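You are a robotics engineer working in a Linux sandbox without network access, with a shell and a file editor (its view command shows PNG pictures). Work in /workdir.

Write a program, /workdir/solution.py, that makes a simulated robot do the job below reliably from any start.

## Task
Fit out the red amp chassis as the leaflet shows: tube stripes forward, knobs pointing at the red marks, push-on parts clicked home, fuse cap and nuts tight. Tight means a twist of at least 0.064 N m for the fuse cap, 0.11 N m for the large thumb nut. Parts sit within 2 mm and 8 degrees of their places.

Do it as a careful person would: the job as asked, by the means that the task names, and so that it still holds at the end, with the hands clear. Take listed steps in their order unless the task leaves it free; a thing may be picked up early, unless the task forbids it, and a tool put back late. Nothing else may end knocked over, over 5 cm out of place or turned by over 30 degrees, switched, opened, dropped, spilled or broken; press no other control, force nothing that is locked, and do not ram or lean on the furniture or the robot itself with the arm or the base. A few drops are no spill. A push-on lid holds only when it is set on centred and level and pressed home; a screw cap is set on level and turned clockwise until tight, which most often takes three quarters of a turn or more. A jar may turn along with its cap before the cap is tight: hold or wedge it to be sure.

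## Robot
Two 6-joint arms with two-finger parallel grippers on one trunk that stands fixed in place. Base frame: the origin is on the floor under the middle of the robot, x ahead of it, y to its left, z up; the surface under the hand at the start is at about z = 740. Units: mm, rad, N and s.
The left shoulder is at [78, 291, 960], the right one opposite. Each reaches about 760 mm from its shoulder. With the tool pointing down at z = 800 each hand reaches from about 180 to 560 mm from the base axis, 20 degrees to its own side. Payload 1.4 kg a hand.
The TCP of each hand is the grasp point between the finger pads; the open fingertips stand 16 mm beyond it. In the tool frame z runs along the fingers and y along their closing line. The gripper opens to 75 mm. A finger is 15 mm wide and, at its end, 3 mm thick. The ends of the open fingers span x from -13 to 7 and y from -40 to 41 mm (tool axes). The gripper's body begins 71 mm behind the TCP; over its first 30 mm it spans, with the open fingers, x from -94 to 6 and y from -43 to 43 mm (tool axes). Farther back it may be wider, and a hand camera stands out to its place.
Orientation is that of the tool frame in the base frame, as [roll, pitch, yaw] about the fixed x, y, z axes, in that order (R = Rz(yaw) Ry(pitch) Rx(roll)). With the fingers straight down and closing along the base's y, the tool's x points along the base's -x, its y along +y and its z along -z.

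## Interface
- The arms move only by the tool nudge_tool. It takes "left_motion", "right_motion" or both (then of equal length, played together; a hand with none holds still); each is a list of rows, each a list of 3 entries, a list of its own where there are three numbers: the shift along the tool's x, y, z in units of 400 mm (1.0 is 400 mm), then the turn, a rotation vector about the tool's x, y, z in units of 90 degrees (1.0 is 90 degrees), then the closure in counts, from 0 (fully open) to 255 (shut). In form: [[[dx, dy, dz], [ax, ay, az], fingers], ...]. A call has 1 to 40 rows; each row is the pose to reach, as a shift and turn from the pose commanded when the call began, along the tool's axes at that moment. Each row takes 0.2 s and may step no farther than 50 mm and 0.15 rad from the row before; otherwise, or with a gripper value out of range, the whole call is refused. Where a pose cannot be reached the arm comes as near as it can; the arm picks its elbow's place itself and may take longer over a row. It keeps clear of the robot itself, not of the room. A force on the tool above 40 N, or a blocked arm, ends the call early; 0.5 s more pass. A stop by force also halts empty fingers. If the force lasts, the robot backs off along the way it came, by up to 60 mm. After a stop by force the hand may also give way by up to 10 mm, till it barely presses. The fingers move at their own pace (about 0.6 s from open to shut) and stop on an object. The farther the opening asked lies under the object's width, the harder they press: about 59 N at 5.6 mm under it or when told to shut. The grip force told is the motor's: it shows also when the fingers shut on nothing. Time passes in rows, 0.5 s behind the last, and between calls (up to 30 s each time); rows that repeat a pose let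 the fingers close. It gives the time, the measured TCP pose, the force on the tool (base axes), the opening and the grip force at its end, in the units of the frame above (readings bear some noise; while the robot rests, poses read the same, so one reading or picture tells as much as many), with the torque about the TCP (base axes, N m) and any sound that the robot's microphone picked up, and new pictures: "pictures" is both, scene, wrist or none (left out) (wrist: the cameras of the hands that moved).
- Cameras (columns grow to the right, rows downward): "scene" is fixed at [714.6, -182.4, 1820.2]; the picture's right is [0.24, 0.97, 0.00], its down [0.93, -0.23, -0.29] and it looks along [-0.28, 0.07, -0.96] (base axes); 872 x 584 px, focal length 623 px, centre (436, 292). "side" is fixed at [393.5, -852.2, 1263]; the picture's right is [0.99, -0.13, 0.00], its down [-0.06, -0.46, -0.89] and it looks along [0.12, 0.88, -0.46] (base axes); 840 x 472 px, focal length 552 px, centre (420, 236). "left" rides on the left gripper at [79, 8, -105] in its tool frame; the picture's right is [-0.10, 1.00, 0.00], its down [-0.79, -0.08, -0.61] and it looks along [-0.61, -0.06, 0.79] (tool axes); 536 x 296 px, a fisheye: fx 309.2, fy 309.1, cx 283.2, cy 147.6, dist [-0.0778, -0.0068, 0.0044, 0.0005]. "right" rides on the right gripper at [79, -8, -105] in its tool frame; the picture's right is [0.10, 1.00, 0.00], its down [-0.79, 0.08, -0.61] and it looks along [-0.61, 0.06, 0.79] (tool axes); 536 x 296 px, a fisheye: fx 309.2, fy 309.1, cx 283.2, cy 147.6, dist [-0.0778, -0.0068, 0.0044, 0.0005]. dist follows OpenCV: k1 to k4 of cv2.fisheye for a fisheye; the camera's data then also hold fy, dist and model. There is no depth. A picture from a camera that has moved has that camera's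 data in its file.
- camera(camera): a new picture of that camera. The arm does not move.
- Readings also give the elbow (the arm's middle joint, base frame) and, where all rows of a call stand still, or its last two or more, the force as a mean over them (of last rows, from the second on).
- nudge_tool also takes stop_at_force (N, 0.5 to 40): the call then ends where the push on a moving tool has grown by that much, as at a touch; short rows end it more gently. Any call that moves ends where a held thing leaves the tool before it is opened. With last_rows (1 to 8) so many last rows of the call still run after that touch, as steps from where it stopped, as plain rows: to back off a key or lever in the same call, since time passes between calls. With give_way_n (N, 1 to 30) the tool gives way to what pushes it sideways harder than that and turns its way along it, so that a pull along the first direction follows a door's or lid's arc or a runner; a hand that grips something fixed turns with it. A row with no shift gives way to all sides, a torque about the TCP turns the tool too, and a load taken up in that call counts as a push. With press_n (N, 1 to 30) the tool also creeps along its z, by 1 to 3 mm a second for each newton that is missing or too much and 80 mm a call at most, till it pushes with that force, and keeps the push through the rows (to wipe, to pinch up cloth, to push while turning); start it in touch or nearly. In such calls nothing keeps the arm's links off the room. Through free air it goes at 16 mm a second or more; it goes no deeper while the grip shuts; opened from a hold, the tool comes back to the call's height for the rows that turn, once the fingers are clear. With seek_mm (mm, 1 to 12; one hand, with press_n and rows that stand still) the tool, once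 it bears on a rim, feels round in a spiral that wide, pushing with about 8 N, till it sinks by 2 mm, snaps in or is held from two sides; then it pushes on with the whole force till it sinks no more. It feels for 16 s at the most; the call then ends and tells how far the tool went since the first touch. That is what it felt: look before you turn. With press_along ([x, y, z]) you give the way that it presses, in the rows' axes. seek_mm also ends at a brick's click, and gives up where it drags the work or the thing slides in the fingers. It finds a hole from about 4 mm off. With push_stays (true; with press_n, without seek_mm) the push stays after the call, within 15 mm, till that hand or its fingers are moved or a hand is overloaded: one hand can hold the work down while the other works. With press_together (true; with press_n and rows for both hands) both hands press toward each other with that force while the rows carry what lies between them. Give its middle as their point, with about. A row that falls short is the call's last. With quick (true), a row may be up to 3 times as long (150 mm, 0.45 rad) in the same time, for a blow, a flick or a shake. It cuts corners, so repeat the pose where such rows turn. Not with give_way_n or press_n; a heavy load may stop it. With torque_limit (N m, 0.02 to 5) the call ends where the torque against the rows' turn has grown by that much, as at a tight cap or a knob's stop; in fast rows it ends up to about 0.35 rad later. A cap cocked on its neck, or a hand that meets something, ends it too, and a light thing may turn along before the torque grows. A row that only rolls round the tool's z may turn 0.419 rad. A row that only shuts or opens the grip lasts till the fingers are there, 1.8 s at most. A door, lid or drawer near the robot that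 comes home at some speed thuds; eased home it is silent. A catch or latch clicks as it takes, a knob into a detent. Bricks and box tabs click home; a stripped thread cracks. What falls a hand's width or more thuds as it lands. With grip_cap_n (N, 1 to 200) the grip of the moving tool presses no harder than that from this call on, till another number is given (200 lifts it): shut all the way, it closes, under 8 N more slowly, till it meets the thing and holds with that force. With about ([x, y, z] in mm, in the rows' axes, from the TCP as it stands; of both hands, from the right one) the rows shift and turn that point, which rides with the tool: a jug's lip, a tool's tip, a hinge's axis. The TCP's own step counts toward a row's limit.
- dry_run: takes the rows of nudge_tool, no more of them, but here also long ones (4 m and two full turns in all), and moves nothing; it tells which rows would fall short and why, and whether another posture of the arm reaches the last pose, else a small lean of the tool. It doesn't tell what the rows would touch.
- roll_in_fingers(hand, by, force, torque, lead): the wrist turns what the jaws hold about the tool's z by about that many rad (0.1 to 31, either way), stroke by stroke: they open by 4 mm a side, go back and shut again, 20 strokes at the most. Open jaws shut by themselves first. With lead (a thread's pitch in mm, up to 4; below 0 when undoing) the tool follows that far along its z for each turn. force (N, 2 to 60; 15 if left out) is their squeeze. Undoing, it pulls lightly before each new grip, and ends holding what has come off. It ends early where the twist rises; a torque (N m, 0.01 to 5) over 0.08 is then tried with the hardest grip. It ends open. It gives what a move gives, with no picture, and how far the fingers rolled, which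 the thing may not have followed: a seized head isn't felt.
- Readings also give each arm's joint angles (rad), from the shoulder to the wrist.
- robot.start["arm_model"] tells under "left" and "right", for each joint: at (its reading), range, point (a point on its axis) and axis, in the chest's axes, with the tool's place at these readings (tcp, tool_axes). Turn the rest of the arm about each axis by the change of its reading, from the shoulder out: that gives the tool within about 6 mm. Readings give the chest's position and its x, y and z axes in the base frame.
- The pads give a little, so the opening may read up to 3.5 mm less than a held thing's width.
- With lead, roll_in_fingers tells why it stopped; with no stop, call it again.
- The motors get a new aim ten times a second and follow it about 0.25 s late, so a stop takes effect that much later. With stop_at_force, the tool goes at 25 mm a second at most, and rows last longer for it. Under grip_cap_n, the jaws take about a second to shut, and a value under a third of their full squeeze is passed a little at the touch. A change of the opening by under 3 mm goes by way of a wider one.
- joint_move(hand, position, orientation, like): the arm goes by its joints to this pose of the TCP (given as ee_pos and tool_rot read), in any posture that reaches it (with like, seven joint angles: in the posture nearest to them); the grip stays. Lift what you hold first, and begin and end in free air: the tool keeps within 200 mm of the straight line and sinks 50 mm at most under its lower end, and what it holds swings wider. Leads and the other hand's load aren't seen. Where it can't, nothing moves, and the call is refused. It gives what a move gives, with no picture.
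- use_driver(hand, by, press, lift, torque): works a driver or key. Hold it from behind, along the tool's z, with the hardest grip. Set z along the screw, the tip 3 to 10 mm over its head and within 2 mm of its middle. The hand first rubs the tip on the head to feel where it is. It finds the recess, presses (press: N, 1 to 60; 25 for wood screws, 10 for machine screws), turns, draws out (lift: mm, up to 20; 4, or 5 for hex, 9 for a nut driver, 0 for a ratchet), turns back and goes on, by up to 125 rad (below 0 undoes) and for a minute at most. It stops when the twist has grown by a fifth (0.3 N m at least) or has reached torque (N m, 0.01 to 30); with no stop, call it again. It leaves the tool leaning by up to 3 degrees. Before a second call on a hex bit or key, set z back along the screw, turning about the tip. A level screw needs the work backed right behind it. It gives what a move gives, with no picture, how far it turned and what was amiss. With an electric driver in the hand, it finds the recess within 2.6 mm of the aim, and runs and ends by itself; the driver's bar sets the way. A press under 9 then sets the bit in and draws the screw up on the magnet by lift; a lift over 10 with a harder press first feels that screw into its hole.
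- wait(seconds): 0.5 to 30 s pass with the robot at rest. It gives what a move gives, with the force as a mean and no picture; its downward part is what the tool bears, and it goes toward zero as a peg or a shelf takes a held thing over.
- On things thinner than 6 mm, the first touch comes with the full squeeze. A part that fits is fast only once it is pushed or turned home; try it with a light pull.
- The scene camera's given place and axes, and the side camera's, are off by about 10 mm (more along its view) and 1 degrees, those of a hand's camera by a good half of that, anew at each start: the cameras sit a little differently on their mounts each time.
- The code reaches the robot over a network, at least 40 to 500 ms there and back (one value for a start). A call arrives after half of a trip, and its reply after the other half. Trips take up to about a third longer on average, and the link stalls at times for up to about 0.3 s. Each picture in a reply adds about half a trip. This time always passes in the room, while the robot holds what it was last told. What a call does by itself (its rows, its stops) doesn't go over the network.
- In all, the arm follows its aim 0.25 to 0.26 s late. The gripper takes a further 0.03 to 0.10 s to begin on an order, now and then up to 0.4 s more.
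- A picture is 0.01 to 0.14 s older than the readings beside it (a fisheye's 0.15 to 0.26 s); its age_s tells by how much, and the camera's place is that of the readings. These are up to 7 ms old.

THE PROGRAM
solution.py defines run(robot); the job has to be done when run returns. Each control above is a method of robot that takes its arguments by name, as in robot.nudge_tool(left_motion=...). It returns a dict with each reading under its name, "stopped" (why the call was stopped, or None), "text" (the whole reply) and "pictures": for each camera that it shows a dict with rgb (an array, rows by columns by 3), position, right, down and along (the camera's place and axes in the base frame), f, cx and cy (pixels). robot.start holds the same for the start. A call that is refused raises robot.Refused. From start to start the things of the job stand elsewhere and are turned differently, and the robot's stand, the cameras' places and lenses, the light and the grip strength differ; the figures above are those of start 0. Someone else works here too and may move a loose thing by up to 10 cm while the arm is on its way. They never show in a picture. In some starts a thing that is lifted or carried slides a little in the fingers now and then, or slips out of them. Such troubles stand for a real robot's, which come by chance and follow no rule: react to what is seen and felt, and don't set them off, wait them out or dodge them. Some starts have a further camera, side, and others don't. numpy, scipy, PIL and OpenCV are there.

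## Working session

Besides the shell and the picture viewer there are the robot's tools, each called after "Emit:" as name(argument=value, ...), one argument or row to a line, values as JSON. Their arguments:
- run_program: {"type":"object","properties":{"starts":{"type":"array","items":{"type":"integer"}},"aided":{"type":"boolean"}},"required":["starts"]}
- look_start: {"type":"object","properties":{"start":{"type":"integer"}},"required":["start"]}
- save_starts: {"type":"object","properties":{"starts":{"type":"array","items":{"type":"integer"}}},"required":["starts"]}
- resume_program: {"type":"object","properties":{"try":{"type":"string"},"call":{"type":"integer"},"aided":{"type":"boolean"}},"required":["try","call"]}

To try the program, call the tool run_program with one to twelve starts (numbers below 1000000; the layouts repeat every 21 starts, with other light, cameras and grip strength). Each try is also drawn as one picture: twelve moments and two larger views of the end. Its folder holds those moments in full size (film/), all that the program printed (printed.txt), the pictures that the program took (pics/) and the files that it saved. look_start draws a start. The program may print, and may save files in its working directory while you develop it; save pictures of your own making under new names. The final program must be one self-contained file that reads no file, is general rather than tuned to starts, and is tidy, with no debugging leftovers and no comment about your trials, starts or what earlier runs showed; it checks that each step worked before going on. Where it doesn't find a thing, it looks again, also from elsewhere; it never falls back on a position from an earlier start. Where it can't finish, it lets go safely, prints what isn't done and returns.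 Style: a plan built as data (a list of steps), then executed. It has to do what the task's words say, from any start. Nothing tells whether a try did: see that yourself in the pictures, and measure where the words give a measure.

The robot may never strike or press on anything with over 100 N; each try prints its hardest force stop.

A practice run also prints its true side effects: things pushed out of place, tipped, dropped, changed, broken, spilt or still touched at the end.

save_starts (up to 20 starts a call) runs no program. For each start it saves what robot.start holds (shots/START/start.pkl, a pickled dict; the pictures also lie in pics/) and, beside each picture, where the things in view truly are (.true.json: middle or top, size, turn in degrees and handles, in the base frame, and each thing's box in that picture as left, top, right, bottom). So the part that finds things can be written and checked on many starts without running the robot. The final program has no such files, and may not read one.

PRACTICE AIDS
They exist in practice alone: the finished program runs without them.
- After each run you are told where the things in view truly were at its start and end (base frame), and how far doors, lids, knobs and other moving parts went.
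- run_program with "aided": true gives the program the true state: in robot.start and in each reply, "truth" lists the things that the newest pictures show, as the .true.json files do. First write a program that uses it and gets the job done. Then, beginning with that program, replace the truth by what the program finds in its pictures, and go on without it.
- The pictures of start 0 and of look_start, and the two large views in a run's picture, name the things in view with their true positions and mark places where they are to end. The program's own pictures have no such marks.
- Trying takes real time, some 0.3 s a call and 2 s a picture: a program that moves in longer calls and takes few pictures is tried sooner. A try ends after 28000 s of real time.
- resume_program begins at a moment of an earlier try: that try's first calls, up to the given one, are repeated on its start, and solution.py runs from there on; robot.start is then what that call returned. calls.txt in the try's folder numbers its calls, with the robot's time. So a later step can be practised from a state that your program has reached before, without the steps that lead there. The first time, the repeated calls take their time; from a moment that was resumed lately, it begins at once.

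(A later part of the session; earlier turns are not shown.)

```bash
cd /workdir; cat src/p1_geometry.py src/p2_pictures.py
```

```text
"""Fit out the amp chassis as its leaflet shows.

The world frame is that of the grey board (x away from the robot, y to its left, z as in the
base frame). Every part has its origin under its middle, z along its axis and, when it is
fitted, the axes of the chassis. Units are mm, rad and N.
"""
import re
from dataclasses import dataclass, field

import cv2
import numpy as np
from scipy.ndimage import gaussian_filter
from scipy.optimize import least_squares
from scipy.spatial.transform import Rotation

DEG = np.pi / 180
X, Y, Z = 0, 1, 2


class Trouble(Exception):
    """A step did not work and may be tried again."""


class Slipped(Trouble):
    """The held part has left the fingers."""


# ---------------------------------------------------------------- poses and kinematics

def turn(axis, angle):
    """Rotation(s) about a coordinate axis, as 4 x 4 matrices."""
    angle = np.asarray(angle, float)
    i, j = (axis + 1) % 3, (axis + 2) % 3
    pose = np.zeros(angle.shape + (4, 4))
    pose[..., axis, axis] = pose[..., 3, 3] = 1
    pose[..., i, i] = pose[..., j, j] = np.cos(angle)
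    pose[..., j, i] = np.sin(angle)
    pose[..., i, j] = -pose[..., j, i]
    return pose


def shift(x=0, y=0, z=0):
    """Translation(s), as 4 x 4 matrices."""
    x, y, z = np.broadcast_arrays(x, y, z)
    pose = np.zeros(x.shape + (4, 4)) + np.eye(4)
    pose[..., 0, 3], pose[..., 1, 3], pose[..., 2, 3] = x, y, z
    return pose


def twist(vector):
    """The pose(s) of a rotation vector followed by a translation."""
    vector = np.asarray(vector, float)
    pose = shift(vector[..., 3], vector[..., 4], vector[..., 5])
    turns = Rotation.from_rotvec(vector[..., :3].reshape(-1, 3)).as_matrix()
    pose[..., :3, :3] = turns.reshape(vector.shape[:-1] + (3, 3))
    return pose


def untwist(pose):
    return np.concatenate([Rotation.from_matrix(pose[..., :3, :3]).as_rotvec(), pose[..., :3, 3]], -1)


def inverse(pose):
    result = np.zeros_like(pose)
    result[..., :3, :3] = np.swapaxes(pose[..., :3, :3], -1, -2)
    result[..., :3, 3:] = -result[..., :3, :3] @ pose[..., :3, 3:]
    result[..., 3, 3] = 1
    return result


def carry(pose, points):
    """Points (n x 3) moved by one pose, or by each of several."""
    return np.asarray(points, float) @ np.swapaxes(pose[..., :3, :3], -1, -2) + pose[..., None, :3, 3]


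def framed(axes, place):
    """The pose with the nearest true rotation to these axes (columns)."""
    left, _, right = np.linalg.svd(np.asarray(axes, float))
    pose = shift(*place)
    pose[:3, :3] = left @ right
    return pose


def about(pose, motion):
    """A motion given in the frame of pose, as a motion of the world."""
    return pose @ motion @ inverse(pose)


def length(vectors):
    return np.linalg.norm(vectors, axis=-1)


def unit(vectors):
    return vectors / (length(vectors)[..., None] + 1e-12)


def wrapped(angle):
    return (angle + np.pi) % (2 * np.pi) - np.pi


def heading(pose, axis=X):
    return np.arctan2(pose[..., 1, axis], pose[..., 0, axis])


def spread(turn_xyz, shift_xyz):
    """A pose covariance from deviations in degrees and in mm."""
    return np.diag(np.r_[np.broadcast_to(turn_xyz, 3) * DEG, np.broadcast_to(shift_xyz, 3)] ** 2)


SIDE = {"left": 1, "right": -1}
SHOULDER = {hand: np.array([60., 300 * side, 960]) for hand, side in SIDE.items()}
LINKS = [(Z, (0, 0, 0)), (Y, (20, 0, 0)), (Y, (0, 0, 264)), (Y, (-60, 0, 245)), (X, (0, 0, 73.8)), (Z, (0, 0, 0))]
FLANGE = np.array([44, 0, 166.6])
LOWEST = np.array([-2.5, -1.5, 0.04, -1.535, -1.535, -2.059])
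HIGHEST = np.array([2.5, 2.05, 3.0, 1.535, 1.535, 2.059])
STRAIGHT_ELBOW = np.arctan2(60, 245)
STIFFNESS = np.array([80, 80, 80, 10, 10, 10]) * 1000.
DOWN = np.diag([-1., 1, -1, 1])


def joint_frames(q):
    frames, pose = [], np.eye(4)
    for k, (axis, place) in enumerate(LINKS):
        pose = pose @ shift(*place) @ turn(axis, q[..., k])
        frames.append(pose)
    return frames


def forward(q):
    """The tool's pose(s) from the shoulder."""
    return joint_frames(np.asarray(q, float))[-1] @ shift(*FLANGE)


def backward(pose):
    """The joint angles for tool pose(s) from the shoulder; out of reach, the elbow is straight."""
    wrist = pose[..., :3, 3] - pose[..., :3, :3] @ FLANGE
    swing = np.arctan2(wrist[..., 1], wrist[..., 0])
    axes = turn(Z, -swing) @ pose
    pitch = np.arctan2(axes[..., 0, 2], axes[..., 2, 2]) % (2 * np.pi)
    out = np.hypot(wrist[..., 0], wrist[..., 1]) - 20 - 73.8 * np.sin(pitch)
    up = wrist[..., 2] - 73.8 * np.cos(pitch)
    forearm = np.hypot(245, 60)
    bend = np.arccos(np.clip((out ** 2 + up ** 2 - 264 ** 2 - forearm ** 2) / (2 * 264 * forearm), -1, 1))
    lean = np.arctan2(out, up) - np.arctan2(forearm * np.sin(bend), 264 + forearm * np.cos(bend))
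    elbow = bend + STRAIGHT_ELBOW
    return np.stack([swing, lean, elbow, pitch - lean - elbow, np.arcsin(np.clip(-axes[..., 1, 2], -1, 1)),
                     np.arctan2(axes[..., 1, 0], axes[..., 1, 1])], -1)


def leeway(q):
    """How far the joints are from their limits and the elbow from being straight."""
    return np.minimum(np.minimum(q - LOWEST, HIGHEST - q).min(-1), (q[..., 2] - STRAIGHT_ELBOW - .1) / 3)


def joint_torques(q, point, force):
    """The joint torques that press with a force at a point, both from the shoulder."""
    return np.array([np.cross(point - frame[:3, 3], force) @ frame[:3, axis]
                     for frame, (axis, _) in zip(joint_frames(q), LINKS)])


def pointing(place, yaw, pitch):
    """The tool pose(s) at a place, with the fingers swung forward from straight down."""
    return shift(*place) @ turn(Z, yaw) @ turn(Y, -np.asarray(pitch)) @ DOWN
# ---------------------------------------------------------------- pictures and edge fitting

COLOURS = dict(red=(110, 35, 28), cream=(190, 175, 115), white=(205, 190, 150), board=(85, 88, 88),
               ring=(175, 115, 58), wood=(185, 150, 90), black=(25, 22, 18), mark=(190, 40, 25),
               ink=(90, 80, 55), shade=(60, 35, 22), bark=(110, 70, 32), hole=(45, 28, 15),
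               finger=(45, 42, 32), behind=(150, 130, 90))
POINT, TANGENT, INWARD, CONTRAST, WIDTH = slice(0, 3), slice(3, 6), slice(6, 9), slice(9, 12), 12


def tone(rgb):
    return np.log(np.asarray(rgb, np.float32) + 12)


def edges(points, tangent, inward, inside=None, outside=None, width=0):
    """Samples of a step between two colours (any two, if none is named) or, with a width, of a line."""
    points = np.atleast_2d(points)
    samples = np.zeros((len(points), 13))
    samples[:, POINT], samples[:, TANGENT], samples[:, INWARD], samples[:, WIDTH] = points, tangent, inward, width
    if inside:
        samples[:, CONTRAST] = tone(COLOURS[inside]) - tone(COLOURS[outside])
    return samples


def straight(start, end, inward, inside=None, outside=None, step=8, width=0):
    start, way = np.array(start, float), np.subtract(end, start)
    count = max(1, round(length(way) / step))
    return edges(start + (np.arange(count)[:, None] + .5) / count * way, unit(way), inward, inside, outside, width)


def spokes(count, first=0):
    angles = first + np.arange(count) * 2 * np.pi / count
    return np.c_[np.cos(angles), np.sin(angles), np.zeros(count)]


def circle(centre, radius, inside=None, outside=None, count=20):
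    out = spokes(count)
    return edges(centre + radius * out, np.cross([0, 0, 1], out), -out, inside, outside)


def sample(image, pixels):
    grid = pixels.reshape(-1, 2).astype(np.float32)
    grid = np.pad(grid, ((0, -len(grid) % 512), (0, 0))).reshape(-1, 512, 2)
    if not len(grid):
        return np.zeros(pixels.shape[:-1] + image.shape[2:], np.float32)
    values = cv2.remap(image, grid, None, cv2.INTER_LINEAR, borderMode=cv2.BORDER_REPLICATE)
    return values.reshape((-1,) + image.shape[2:])[:pixels.size // 2].reshape(pixels.shape[:-1] + image.shape[2:])


class Picture:
    """One picture, its lens and the present estimate of its camera's pose."""

    def __init__(self, data):
        self.rgb, self.focal, self.fisheye = data["rgb"], data["f"], data.get("dist")
        self.centre = np.array([data["cx"], data["cy"]])
        self.told = framed(np.transpose([data["right"], data["down"], data["along"]]), data["position"])
        self.size = np.array(self.rgb.shape[1::-1])
        self.sharp = cv2.GaussianBlur(tone(self.rgb), (0, 0), .6)
        self.soft = cv2.GaussianBlur(tone(self.rgb), (0, 0), 2)
        self.covered = np.zeros(self.rgb.shape[:2], np.uint8)
        self.assume(self.told, spread(1, 12))

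    def assume(self, pose, cov):
        self.pose, self.cov = self.guess, self.guess_cov = pose, cov

    def project(self, points):
        """The pixels of points given in the camera's frame."""
        if self.fisheye is None:
            return points[..., :2] / np.maximum(points[..., 2:], 1) * self.focal + self.centre
        radius = np.hypot(points[..., 0], points[..., 1]) + 1e-9
        angle = np.arctan2(radius, points[..., 2])
        return points[..., :2] * (self.focal * angle * self.bending(angle) / radius)[..., None] + self.centre

    def bending(self, angle):
        return np.polyval([*self.fisheye[::-1], 1], np.minimum(angle ** 2, 2.5))

    def pixels(self, points):
        return self.project((np.asarray(points, float) - self.pose[:3, 3]) @ self.pose[:3, :3])

    def rays(self, pixels):
        flat = (np.asarray(pixels, float) - self.centre) / self.focal
        radius = length(flat) + 1e-12
        angle = np.arctan(radius)
        if self.fisheye is not None:
            for _ in range(8):
                angle = radius / self.bending(angle)
        rays = np.concatenate([flat * (np.sin(angle) / radius)[..., None], np.cos(angle)[..., None]], -1)
        return rays @ self.pose[:3, :3].T

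    def hits(self, pixels, height):
        rays = self.rays(pixels)
        return self.pose[:3, 3] + rays * (height - self.pose[2, 3]) / np.minimum(rays[..., 2:], -1e-3)

    def shows(self, pixels):
        inside = ((pixels > 3) & (pixels < self.size - 4)).all(-1)
        index = np.clip(pixels, 0, self.size - 1).astype(int)
        return inside & (self.covered[index[..., 1], index[..., 0]] == 0)

    def trace(self, samples, seen):
        """For edge samples under the pose(s) seen from the camera: pixel, inward normal, pixels per mm."""
        here, ahead, inward = (self.project(carry(seen, samples[:, POINT] + step))
                               for step in (0, .2 * samples[:, TANGENT], .2 * samples[:, INWARD]))
        normal = unit((ahead - here)[..., ::-1] * [-1, 1])
        scale = (normal * (inward - here)).sum(-1) * 5
        return here, normal * np.sign(scale)[..., None], np.abs(scale)

    def match(self, samples, seen, reach):
        """The likeliest edge within reach pixels across each sample: its pixel, normal and weight."""
        here, normal, scale = self.trace(samples, seen)
        steps = np.arange(-reach - 4, reach + 4.01, .5)
        profile = sample(self.sharp, here[:, None] + steps[:, None] * normal[:, None])
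        size = length(samples[:, CONTRAST])[:, None]
        value = (profile * samples[:, None, CONTRAST]).sum(-1) / np.maximum(size, .01) ** 2
        narrow = value[:, 8:-8] - (value[:, 4:-12] + value[:, 12:-4]) / 2
        broad = (value[:, 7:-9] + value[:, 8:-8] + value[:, 9:-7]) / 3 - (value[:, :-16] + value[:, 16:]) / 2
        span = (samples[:, WIDTH] * scale)[:, None]
        response = np.select([size == 0, span == 0, span < 2.2],
                             [length(profile[:, 10:-6] - profile[:, 6:-10]), value[:, 10:-6] - value[:, 6:-10], narrow],
                             broad)
        steps, before, middle, after = steps[9:-9], response[:, :-2], response[:, 1:-1], response[:, 2:]
        merit = np.where((middle >= before) & (middle > after),
                         np.minimum(middle, .5) * (1 - .5 * (steps / reach) ** 2), -1)
        best = np.arange(len(samples)), merit.argmax(1)
        before, middle, after = before[best], middle[best], after[best]
        offset = steps[best[1]] + np.clip(.25 * (before - after) / np.minimum(before - 2 * middle + after, -1e-6), -.5, .5)
        return here + offset[:, None] * normal, normal, np.where(merit[best] > .06, np.minimum(middle / .3, 1), 0)

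    def agreement(self, samples, seen):
        """How well step edges fit under each of many poses, forgiving a few pixels."""
        here, normal, _ = self.trace(samples, seen)
        contrast = samples[:, CONTRAST] / (length(samples[:, CONTRAST])[:, None] ** 2 + 1e-9)
        step = sample(self.soft, here + 3 * normal) - sample(self.soft, here - 3 * normal)
        return (np.clip((step * contrast).sum(-1), 0, .7) * self.shows(here)).sum(-1)

    def evidence(self):
        """What this picture alone says of its camera: a pose and the information on it."""
        gain = np.linalg.inv(self.cov)
        information = gain - np.linalg.inv(self.guess_cov) + np.linalg.inv(spread(20, 100))
        offset = np.linalg.solve(information, gain @ untwist(inverse(self.guess) @ self.pose))
        return self.guess @ twist(offset), information


@dataclass(eq=False)
class Body:
    """A rigid thing: its shape, its pose and the covariance of that pose in its own axes."""
    shape: object
    pose: np.ndarray
    cov: np.ndarray


def adjust(picture, bodies, reaches=(6, 4, 3, 2, 2), hidden=None):
    """Fit the camera and the bodies to the picture's edges. Gives (samples, samples that fit) per body."""
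    members = [picture] + bodies
    priors = [picture.guess] + [body.pose for body in bodies]
    gains = [np.linalg.inv(cov) for cov in [picture.guess_cov] + [body.cov for body in bodies]]
    blocks = [slice(6 * k, 6 * k + 6) for k in range(len(members))]
    outlines = [None] * len(bodies)
    for stage, reach in enumerate(reaches):
        matches = []
        for k, body in enumerate(bodies):
            seen = inverse(picture.pose) @ body.pose
            if stage in (0, len(reaches) - 2):
                samples = body.shape.outline(inverse(seen)[:3, 3])
                here, _, scale = picture.trace(samples, seen)
                samples = samples[picture.shows(here) & (scale > .1) & (carry(seen, samples[:, POINT])[:, 2] > 20)]
                if hidden:
                    samples = samples[~hidden(carry(body.pose, samples[:, POINT]), picture.pose[:3, 3], body)]
                outlines[k] = samples
            matches.append((outlines[k][:, POINT], *picture.match(outlines[k], seen, reach)))
        for _ in range(3):
            system, pull, counts = np.zeros((6 * len(members),) * 2), np.zeros(6 * len(members)), []
            for member, prior, gain, block in zip(members, priors, gains, blocks):
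                system[block, block] = gain
                pull[block] = gain @ untwist(inverse(prior) @ member.pose)
            for body, (points, found, normal, weight), block in zip(bodies, matches, blocks[1:]):
                seen = inverse(picture.pose) @ body.pose
                local = carry(seen, points)
                misses = ((picture.project(local + np.eye(4, 3, -1)[:, None] * .01) - found) * normal).sum(-1)
                miss, slope = misses[0], (misses[1:] - misses[0]).T / .01
                rows = np.zeros((len(points), len(pull)))
                rows[:, :6] = -np.c_[np.cross(local, slope), slope]
                rows[:, block] = np.c_[np.cross(points, slope @ seen[:3, :3]), slope @ seen[:3, :3]]
                trust = weight / (1 + (miss / (.25 * reach)) ** 2) / (.45 * reach) ** 2
                system += rows.T @ (rows * trust[:, None])
                pull += rows.T @ (trust * miss)
                counts.append((len(points), float((weight * (np.abs(miss) < 1)).sum())))
            change = -np.linalg.solve(system, pull)
            for member, block in zip(members, blocks):
                member.pose = member.pose @ twist(change[block])
    cov = np.linalg.inv(system)
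    for member, block in zip(members, blocks):
        member.cov = cov[block, block]
    return counts


def grid(*axes):
    return np.stack(np.meshgrid(*axes, indexing="ij"), -1).reshape(-1, len(axes))


def aim_roughly(picture, bodies, swing, roll):
    """Turn the camera's estimate by up to swing and roll degrees to where the bodies' edges fit best."""
    steps = np.arange(-swing * DEG, swing * DEG, 4 / picture.focal)
    turns = twist(grid(steps, steps, np.arange(-roll, roll + .1, 1.5) * DEG, [0], [0], [0]))
    score = np.zeros(len(turns))
    for body in bodies:
        seen = inverse(picture.pose) @ body.pose
        samples = body.shape.outline(inverse(seen)[:3, 3])
        samples = samples[(samples[:, WIDTH] == 0) & (carry(seen, samples[:, POINT])[:, 2] > 20)][::2]
        for first in range(0, len(turns), 1000):
            score[first:first + 1000] += picture.agreement(samples, inverse(turns[first:first + 1000]) @ seen)
    picture.pose = picture.pose @ turns[score.argmax()]
```

```bash
cd /workdir; cat src/p3_shapes.py src/p4_world.py
```

```text
# ---------------------------------------------------------------- shapes

TABLE, BOARD, DECK = 740., 749., 806.
TUBE_ROW, PANEL_ROW = -10.2, -68.3
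NOVAL_TOP, OCTAL_TOP = 817.7, 820.9
NOVALS, OCTALS, SHAFTS, POSTS = (138., 90.), (8., -46., -103.), (110., 50., -10.), (50., -152.)
LAMP, FUSE_HOLDER = -75., -135.
BIG_RINGS, SMALL_RINGS = [(50, -235), (50, -310), (-25, -310)], [(30, 300), (30, 235)]
FUSE_STAND, JEWEL_RING, NUT_PINS = (-25, -235), (-100, -300), [(-160, -200), (-160, -260)]


def box(x0, x1, y0, y1, z0, z1):
    """A solid: its middle, its half sizes along x and y, a radius added to those, its half height."""
    return [(x0 + x1) / 2, (y0 + y1) / 2, (z0 + z1) / 2, abs(x1 - x0) / 2, abs(y1 - y0) / 2, 0, (z1 - z0) / 2]


def post(x, y, radius, z0, z1):
    return [x, y, (z0 + z1) / 2, 0, 0, radius, (z1 - z0) / 2]


@dataclass(eq=False)
class Fixture:
    """A shape whose edges are the same from every side."""
    samples: np.ndarray
    solids: list

    def outline(self, eye):
        return self.samples


def chassis_shape():
    parts = [straight((x, -160, DECK), (x, 160, DECK), (way, 0, 0), "cream", "red") for x, way in ((-94.3, 1), (-41.6, -1))]
    parts += [straight((-90, side * 165.2, DECK), (-46, side * 165.2, DECK), (0, -side, 0), "cream", "red", 4) for side in (1, -1)]
    parts += [circle((TUBE_ROW, y, OCTAL_TOP), 16.8, "white", "shade") for y in OCTALS[:2]]
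    parts += [circle((TUBE_ROW, y, NOVAL_TOP), 11.85, "white", "shade") for y in NOVALS]
    for y in OCTALS:
        parts.append(np.delete(circle((TUBE_ROW, y, OCTAL_TOP), 3.6, "black", "white", 8), 4, 0))
        parts += [edges((TUBE_ROW, y, OCTAL_TOP) + 8.73 * spokes(8, np.pi / 8), np.eye(3)[k], np.eye(3)[1 - k], "ink", "white", 1.2)
                  for k in (0, 1)]
    for y in OCTALS + NOVALS:
        parts.append(straight((-29.4, y, DECK), (-35.4, y, DECK), (0, 1, 0), "white", "red", 2, 1.6))
        parts.append(edges((-37.7 if y in OCTALS else -34.8, y, DECK), (0, 1, 0), (1, 0, 0), "white", "red"))
    for y in SHAFTS:
        out = turn(Z, np.r_[-5:0, 1:6] * 26.8 * DEG)[:, :3, X]
        parts.append(edges((PANEL_ROW, y, DECK) + 20 * out, out, np.cross([0, 0, 1], out), "ink", "cream", .4))
        parts += [straight((-42.9, y + side * 3.6, DECK), (-47.3, y + side * 1.1, DECK), (0, -side, 0), "mark", "cream", 2.5)
                  for side in (1, -1)]
    solids = [box(-95, 95, -170, 170, BOARD, DECK), box(36, 90, -147, -53, DECK, 872), box(40, 86, -38, 32, DECK, 858),
              post(66, 100, 18, DECK, 855), post(PANEL_ROW, LAMP, 8.5, DECK, 814.5),
              post(PANEL_ROW, FUSE_HOLDER, 9, DECK, 817), post(PANEL_ROW, FUSE_HOLDER, 6, DECK, 824)]
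    solids += [post(TUBE_ROW, y, 17, DECK, OCTAL_TOP) for y in OCTALS] + [post(TUBE_ROW, y, 12, DECK, NOVAL_TOP) for y in NOVALS]
    solids += [post(PANEL_ROW, y, 3, DECK, 820) for y in SHAFTS]
    solids += [post(TUBE_ROW, y, radius, DECK, top) for y in POSTS for radius, top in ((5, 920), (2.5, 933))]
    return Fixture(np.vstack(parts), solids)


def board_shape():
    parts = [straight((x, -355, BOARD), (x, 355, BOARD), (way, 0, 0), "board", "wood", 15) for x, way in ((-210, 1), (110, -1))]
    parts += [straight((-205, side * 360, BOARD), (105, side * 360, BOARD), (0, -side, 0), "board", "wood", 12) for side in (1, -1)]
    solids = [box(15, 290, -700, -470, TABLE, 850), box(15, 290, 490, 720, TABLE, 850), box(60, 135, -455, -380, TABLE, 800),
              post(*FUSE_STAND, 8.5, BOARD, 761), post(*JEWEL_RING, 9, BOARD, 758)]
    solids += [post(*place, 2.5, BOARD, 754) for place in NUT_PINS]
    solids += [box(-196, -138, side * 55, side * 65, BOARD, 761) for side in (1, -1)]
    for places, outer, inner, top in ((BIG_RINGS, 18.9, 10, 765.9), (SMALL_RINGS, 13.8, 6.7, 759.6)):
        for place in places:
            parts += [circle((*place, top), inner, "hole", "ring", 12), circle((*place, top), outer, "ring", "bark", 12)]
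            solids.append(post(*place, outer, BOARD, top))
    return Fixture(np.vstack(parts), solids)


# Mean and deviation of brightness against the floor, of redness and of yellowness, all as logarithms.
MATERIALS = dict(black=((-.8, .03, .05), (.35, .08, .1)), glass=((0, .04, .15), (.3, .06, .12)),
                 silver=((.1, .14, .22), (.35, .12, .16)), brown=((-.4, .6, .55), (.35, .12, .2)),
                 green=((-.3, -.9, .7), (.45, .35, .3)), brass=((.3, .3, 1.2), (.45, .15, .35)),
                 white=((.5, .08, .2), (.35, .08, .12)))
EDGE = -1


def patches(points, normal, area, material):
    """Features that are pieces of a surface: place, normal, area, material."""
    points = np.atleast_2d(points)
    return np.column_stack([points, np.broadcast_to(normal, points.shape), np.full(len(points), area),
                            np.full(len(points), list(MATERIALS).index(material))])


def creases(corners, step):
    """Features along a line through corners: place, tangent, length, EDGE."""
    pieces = []
    for start, end in zip(corners, corners[1:]):
        samples = straight(start, end, 0, step=step)
        pieces += [(*row[:6], length(np.subtract(end, start)) / len(samples), EDGE) for row in samples]
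    return np.array(pieces)


@dataclass(eq=False)
class Kind:
    """A kind of part: a turned profile and perhaps a straight-sided block."""
    name: str
    profile: list             # from the bottom: z, radius, material from there on
    rims: list                # z and radius of the circles that show as edges
    grips: list               # between which heights it may be held, its width there, at which spins (None: any)
    tilts: tuple              # the tilts at which it comes to rest; the second is the one to lay it down at
    depths: tuple             # how far beyond the TCP it may be held
    asides: tuple = (0,)      # how far from its axis it may be held
    block: tuple = None       # corners (anticlockwise), bottom, top, material
    lines: tuple = ()         # marks on the block's top: start, end, width, colour
    holes: tuple = ()         # in the block's top: y, radius
    stripe: tuple = None      # between which heights it runs, and at which radius
    rolls: dict = field(default_factory=dict)    # at which spins it rests at a tilt, if that matters
    squeeze: float = 45

    def __post_init__(self):
        self.levels, self.radii = np.array([entry[:2] for entry in self.profile], float).T
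        self.height, self.radius = self.levels[-1], self.radii.max()
        self.middle = np.array([0, 0, self.height / 2])
        self.keyed = bool(self.stripe or self.block)
        self.bore = np.interp(np.arange(-1, self.height + 1, .5) + .25, self.levels, self.radii, 0, 0).astype(np.float32)
        step = max(self.height / 24, 2)
        self.solids, wall, fixed = [], [], []
        for (z0, r0, material), (z1, r1, _) in zip(self.profile, self.profile[1:]):
            span = np.hypot(z1 - z0, r1 - r0)
            if z1 > z0 and r0 + r1:
                self.solids.append(post(0, 0, max(r0, r1), z0, z1))
                count = int(span / step) + 1
                wall += [(z0 + t * (z1 - z0), r0 + t * (r1 - r0), (z1 - z0) / span, (r0 - r1) / span, span / count)
                         for t in (np.arange(count) + .5) / count if material != "pins"]
            if material in MATERIALS:
                count = int(span / step / 2) + 1
                for k, t in enumerate((np.arange(count) + .5) / count):
                    z, r = z0 + t * (z1 - z0), r0 + t * (r1 - r0)
                    out = spokes(int(np.pi * r / step) + 1, k)
                    fixed.append(patches(r * out + (0, 0, z), (out * (z1 - z0) + (0, 0, r0 - r1)) / span,
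                                         2 * np.pi * r * span / count / len(out), material))
        for z, r in self.rims:
            rim = circle((0, 0, z), r, count=max(int(2 * np.pi * r / step), 10))
            fixed.append(np.c_[rim[:, :6], np.tile((2 * np.pi * r / len(rim), EDGE), (len(rim), 1))])
        self.wall = np.array(wall, np.float32).reshape(-1, 5)
        rings = {*zip(self.levels, self.radii), *map(tuple, self.wall[::2, :2])}
        self.hull = np.vstack([r * spokes(12 if r else 1) + (0, 0, z) for z, r in rings])
        self.marks = np.zeros((0, 13))
        self.fixed = np.vstack(fixed + (self.add_block() if self.block else [])).astype(np.float32)

    def add_block(self):
        corners, bottom, top, material = self.block
        ring = np.array(corners + corners[:1], float)
        step = max(np.ptp(ring, axis=0).max() / 40, 2.5)
        self.faces = unit(np.diff(ring, axis=0)[:, ::-1] * (1, -1))
        self.faces = np.c_[self.faces, (self.faces * ring[1:]).sum(1)].astype(np.float32)
        self.solids.append(box(ring[:, X].min(), ring[:, X].max(), ring[:, Y].min(), ring[:, Y].max(), bottom, top))
        rings = [np.c_[ring, np.full(len(ring), z)] for z in (bottom, top)]
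        self.hull = np.vstack([self.hull, *rings])
        features = [creases(line, step) for line in [*rings, *zip(rings[0][1:], rings[1][1:])]]
        for face, start, end in zip(self.faces, ring, ring[1:]):
            middles = straight((*start, (bottom + top) / 2), (*end, (bottom + top) / 2), 0, step=2 * step)[:, POINT]
            features.append(patches(middles, (*face[:2], 0), length(end - start) * (top - bottom) / len(middles), material))
        marks = [circle((0, y, top), radius, "black", "white", 8) for y, radius in self.holes]
        for start, end, width, colour in self.lines:
            start, end = np.array((*start, top)), np.array((*end, top))
            marks.append(straight(start, end, np.cross((0, 0, 1), unit(end - start)), colour,
                                  "black" if colour == "white" else "white", 1.5 * step, width))
            features.append(patches(marks[-1][:, POINT], (0, 0, 1), 9 * step, colour))
        self.marks = np.vstack(marks)
        return features

    def contains(self, x, y, z):
        """Which points lie clearly inside."""
        inside = np.hypot(x, y) < self.bore[np.clip(2 * z + 2, 0, len(self.bore) - 1).astype(int)] - .6
        if self.block:
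            within = (z > self.block[1] + .3) & (z < self.block[2] - .3)
            for face in self.faces:
                within &= x * face[0] + y * face[1] < face[2] - .4
            inside |= within
        return inside

    def features(self, eyes):
        """What each eye sees of it: places, directions, sizes across the line of sight, materials."""
        eyes = eyes.astype(np.float32)[:, None]
        z, r, out, up, span = np.tile(self.wall, (2, 1)).T
        grazing = (r - up * (eyes[..., Z] - z) / out) / (length(eyes[..., :2]) + 1e-3)
        sides = np.repeat(np.float32([1, -1]), len(self.wall))
        angle = np.arctan2(eyes[..., Y], eyes[..., X]) + sides * np.arccos(np.clip(grazing, -1, 1))
        cos, sin = np.cos(angle), np.sin(angle)
        contour = np.stack(np.broadcast_arrays(r * cos, r * sin, z, -up * cos, -up * sin, out, span * (np.abs(grazing) < 1),
                                               np.float32(EDGE)), -1)
        features = np.concatenate([contour, np.broadcast_to(self.fixed, (len(eyes),) + self.fixed.shape)], 1)
        points, directions, materials = features[..., :3], features[..., 3:6], features[0, :, 7].astype(int)
        views = unit(eyes - points)
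        facing = np.einsum("...k,...k", views, directions)
        sizes = features[..., 6] * np.where(materials == EDGE, np.sqrt(np.maximum(1 - facing ** 2, 0)), np.maximum(facing - .15, 0))
        for distance in (2.5, 7, 14, 25):
            sizes *= ~self.contains(*np.moveaxis(points + distance * views, -1, 0))
        return points, directions, sizes, materials

    def outline(self, eye):
        points, directions, sizes, materials = self.features(eye[None])
        chosen = (materials == EDGE) & (sizes[0] > .7)
        points, tangents = points[0, chosen], directions[0, chosen]
        samples = edges(points, tangents, unit(np.cross(tangents, eye - points)))
        return np.vstack([samples, self.marks]) if eye[Z] > self.height + 10 else samples


OCTAL_PINS = [(0, 0, "pins"), (0, 9.5, "pins"), (14.5, 9.5, None)]
PREAMP = Kind("preamp tube", [(0, 0, "pins"), (0, 6, "pins"), (7, 6, "glass"), (7, 9.5, "glass"), (9, 10.5, "glass"),
                              (44, 10.5, None), (49, 8.5, None), (53, 3, "pins"), (56, 0, None)],
              [(7.5, 10), (43, 10.5)], [((12, 44), 21, None)], (0, 90), (2, 9), stripe=(14, 40, 10.6))
POWER = Kind("power tube", OCTAL_PINS + [(14.5, 16, "black"), (35, 16, None), (35, 14.3, "glass"), (72, 14.3, None),
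                                         (79, 12, None), (84, 6, None), (85, 0, None)],
             [(14.5, 16), (35, 15.5), (71, 14.3)], [((37, 72), 28.6, None)], (0, 92), (-4, 5), stripe=(16, 33, 16.2))
RECTIFIER = Kind("rectifier", OCTAL_PINS + [(14.5, 16, "brown"), (35.5, 16, None), (35.5, 14.3, "glass"), (50, 17.3, "glass"),
                                            (61, 19.3, "glass"), (68, 19.5, "glass"), (77, 17.5, "glass"), (88, 12.8, None),
                                            (97, 12.8, None), (103, 8, None), (105, 0, None)],
                 [(14.5, 16), (35.5, 15.5)], [((56, 74), 38.5, None)], (0, 87), (-8, 3), stripe=(16, 34, 16.2))
SHIELD = Kind("shield", [(0, 0, None), (0, 13.5, "silver"), (66, 13.5, None), (66, 0, None)],
              [(0, 13.5), (0, 11.5), (66, 13.2), (66, 6)], [((24, 66), 27, None)], (0, 90), (-2, 7))
KNOB = Kind("knob", [(0, 0, "black"), (0, 10.5, "black"), (9, 10.5, "black"), (10.5, 7, None), (10.5, 0, None), (20, 0, None)],
            [(0, 10.5)], [((3, 10), 21, (345, 0, 15, 165, 180, 195)), ((11, 20), 30, (90, 270))], (0, 100, 29, 180), (7, 10, 13),
            block=([(-13, -5.5), (2, -5.5), (17, -1.3), (17, 1.3), (2, 5.5), (-13, 5.5)], 11, 20, "black"),
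            lines=[((0, 0), (16, 0), 1.8, "white")], rolls={100: (-110, -70, 70, 110, 180), 29: (0,)})
FUSE = Kind("fuse", [(0, 0, None), (0, 3.1, None), (6.5, 3.1, "white"), (25.5, 3.1, None), (32, 3.1, None), (32, 0, None)],
            [(0, 3.1), (32, 3.1)], [((20, 32), 6.2, None)], (0, 90), (8, 11, 14))
JEWEL = Kind("jewel", [(0, 0, None), (0, 3.5, None), (7, 3.5, None), (7, 8.5, None), (14, 8.5, None), (14, 7, "green"),
                       (17.5, 4.8, "green"), (19, 0, None)],
             [(0, 3.5), (7, 8.5), (14, 8.5), (14, 7)], [((7, 14), 17, None)], (0, 90, 49, 137, 180), (7, 10, 12))
CAP = Kind("fuse cap", [(0, 0, "black"), (0, 9.3, "black"), (23, 9.3, None), (23, 0, None)],
           [(0, 9.3), (23, 9.2)], [((6, 23), 18.6, None)], (0, 90), (4, 9))
NUT = Kind("thumb nut", [(0, 0, "brass"), (0, 5.5, "brass"), (4, 5.5, "brass"), (4, 10, "brass"), (11, 10, "brass"),
                         (11, 3, None), (11, 0, None)],
           [(4, 10), (11, 9.8), (11, 2.5)], [((4, 11), 20, None)], (0, 90, 35, 180), (10, 11, 12))
GUARD = Kind("guard", [(0, 0, None), (11, 0, None)], [], [((0, 11), 48, (90, 270))], (0,), (8, 11), (-85, -40, 0, 40, 85),
             block=([(-24, -114), (24, -114), (24, 114), (-24, 114)], 0, 11, "silver"), holes=[(-101, 3), (101, 3)],
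             lines=[((-15, y), (15, y), 3, "black") for y in range(-80, 81, 10)], squeeze=60)
KINDS = [PREAMP, POWER, RECTIFIER, SHIELD, KNOB, FUSE, JEWEL, CAP, NUT, GUARD]
# ---------------------------------------------------------------- the world and its free room

PAD = np.array([(6, 16), (-7, 16), (-38, -28), (-75, -47), (-94, -53), (-94, -71), (6, -71)], np.float32)
CAMERA = {hand: framed([[-.0975 * side, -.787, -.6092], [.9952, -.0771 * side, -.0597 * side], [0, -.6121, .7908]],
                       (79.2, 7.74 * side, -105.2)) for hand, side in SIDE.items()}


def finger_thickness(z):
    return np.interp(z, (-49.4, -11, 16), (23.5, 7.7, 2.9))


def hand_balls(inner, outer):
    """Balls (x, y, z, radius) round a hand whose fingers move between two openings; the radii hold a margin."""
    rim = []
    for start, end in zip(PAD, np.roll(PAD, -1, 0)):
        step = 6 if min(start[1], end[1]) > -30 else 13
        rim += list(np.linspace(start, end, int(length(end - start) / step) + 1, endpoint=False))
    rim += [(6, 10), (6, 4), (6, -8), (-5, 0), (-15, -15), (-10, -32), (-25, -45), (-50, -55)]
    balls = [(x, side * y, z, .6 + (16 - z) / 30) for x, z in rim for side in (1, -1)
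             for y in (inner / 2, outer / 2 + finger_thickness(z))]
    balls += [(x, y, -86, 20) for x in np.linspace(-80, -8, 4) for y in np.linspace(-30, 30, 3)]
    balls += [(x, 0, -114, 12) for x in (10, 30, 50)]
    return np.array(balls + [(83, 0, -108, 25), (-44, 0, -120, 36), (-44, 0, -175, 60)])


def part_balls(kind, held):
    """Balls that fill a part held at a pose in the tool's frame."""
    balls = []
    for x, y, z, half_x, half_y, radius, half_z in kind.solids:
        size = min(half_x + radius, half_y + radius, max(half_z, 4))
        spans = [max(half - size, 0) for half in (half_x + radius, half_y + radius, half_z)]
        steps = [np.linspace(-span, span, int(np.ceil(span / max(size, 6))) + 1) for span in spans]
        balls += [(*centre, size) for centre in carry(held, grid(*steps) + (x, y, z))]
    return np.array(balls)


class Solids:
    """The solids of some bodies, to measure distances to."""

    def __init__(self, bodies):
        tables = [np.reshape(body.shape.solids, (-1, 7)) for body in bodies]
        self.frames = np.concatenate([shift(*-table[:, :3].T) @ inverse(body.pose)
                                      for body, table in zip(bodies, tables)]).astype(np.float32)
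        self.sizes = np.concatenate(tables)[:, 3:].astype(np.float32)

    @staticmethod
    def gap(points, frame, size):
        x, y, z = np.abs(frame[:3, :3] @ points.T + frame[:3, 3:])
        x, y, z = x - size[0], y - size[1], z - size[3]
        flat = np.hypot(np.maximum(x, 0), np.maximum(y, 0)) + np.minimum(np.maximum(x, y), 0) - size[2]
        return np.hypot(np.maximum(flat, 0), np.maximum(z, 0)) + np.minimum(np.maximum(flat, z), 0)

    def distance(self, points):
        flat = np.reshape(points, (-1, 3)).astype(np.float32)
        nearest = np.full(len(flat), 999, np.float32)
        for frame, size in zip(self.frames, self.sizes):
            np.minimum(nearest, self.gap(flat, frame, size), out=nearest)
        return nearest.reshape(np.shape(points)[:-1])

    def block(self, points, eye):
        """Which points have a solid between them and the eye."""
        starts = carry(self.frames, points + 3 * unit(eye - points))
        ways = carry(self.frames, [eye]) - starts + 1e-6
        halves = np.c_[self.sizes[:, :2] + self.sizes[:, 2:3], self.sizes[:, 3]][:, None] - .7
        enter = np.maximum(((-starts - np.sign(ways) * halves) / ways).max(-1), 0)
        leave = np.minimum(((-starts + np.sign(ways) * halves) / ways).min(-1), 1)
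        solid, point = np.nonzero(enter < leave)
        start, way = starts[solid, point, :2], ways[solid, point, :2]
        nearest = np.clip(-(start * way).sum(-1) / (way * way).sum(-1), enter[solid, point], leave[solid, point])
        radius = self.sizes[solid, 2]
        blocked = np.zeros(len(points), bool)
        blocked[point[(radius == 0) | (length(start + nearest[:, None] * way) < radius - .7)]] = True
        return blocked

    def clearance(self, poses, balls, enough=25):
        """For each pose, the least gap between the balls and the solids, up to enough."""
        least = np.full(len(poses), float(enough))
        cells = np.unique(np.floor(balls[:, :3] / 45), axis=0, return_inverse=True)[1].ravel()
        for group in (balls[cells == cell] for cell in range(cells.max() + 1)):
            middle = group[:, :3].mean(0)
            extent = (length(group[:, :3] - middle) + group[:, 3]).max()
            centres = carry(poses, middle[None])[:, 0].astype(np.float32)
            points = carry(poses, group[:, :3]).astype(np.float32)
            for frame, size in zip(self.frames, self.sizes):
                near = np.flatnonzero((self.gap(centres, frame, size) < extent + least) & (least > -8))
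                if len(near):
                    gaps = self.gap(points[near].reshape(-1, 3), frame, size).reshape(len(near), -1) - group[:, 3]
                    least[near] = np.minimum(least[near], gaps.min(1))
        return least


@dataclass(eq=False)
class Part(Body):
    fitted: bool = False


class World:
    """What is known of the bench."""

    def __init__(self):
        self.base = np.eye(4)
        self.board = Body(board_shape(), np.eye(4), spread(1e-3, 1e-2))
        self.chassis = Body(chassis_shape(), np.eye(4), spread((1e-3, 1e-3, 5), (30, 30, 1e-2)))
        trunk = [box(-80, 166, -432, 432, 800, 863)] + [post(*place[:2], 62, 860, 1200) for place in SHOULDER.values()]
        self.trunk = Body(Fixture(np.zeros((0, 13)), trunk), np.eye(4), np.eye(6))
        floor = [box(-210, 110, -360, 360, TABLE - 20, BOARD), box(-258, 500, -800, 800, TABLE - 40, TABLE)]
        self.floor = Body(Fixture(np.zeros((0, 13)), floor), np.eye(4), np.eye(6))
        self.others = []
        self.parts = []

    def solids(self, but=()):
        bodies = [self.floor, self.board, self.chassis, self.trunk, *self.others, *self.parts]
        return Solids([body for body in bodies if body not in but])

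    def hidden(self, points, eye, body):
        """Which points of a body have something else between them and the eye."""
        unseen = [self.trunk, *self.others] + [body] * isinstance(body, Part)
        return self.solids(but=unseen).block(points, eye)


def on_board(points):
    return (np.abs(points[..., X] + 50) < 160) & (np.abs(points[..., Y]) < 360)


def floor_under(points):
    return np.where(on_board(points), BOARD, TABLE)


def put_down(kind, poses):
    """The poses, raised or lowered till the part touches the board or the table."""
    hull = carry(poses, kind.hull)
    return shift(z=(floor_under(hull) - hull[..., Z]).max(-1)) @ poses
```

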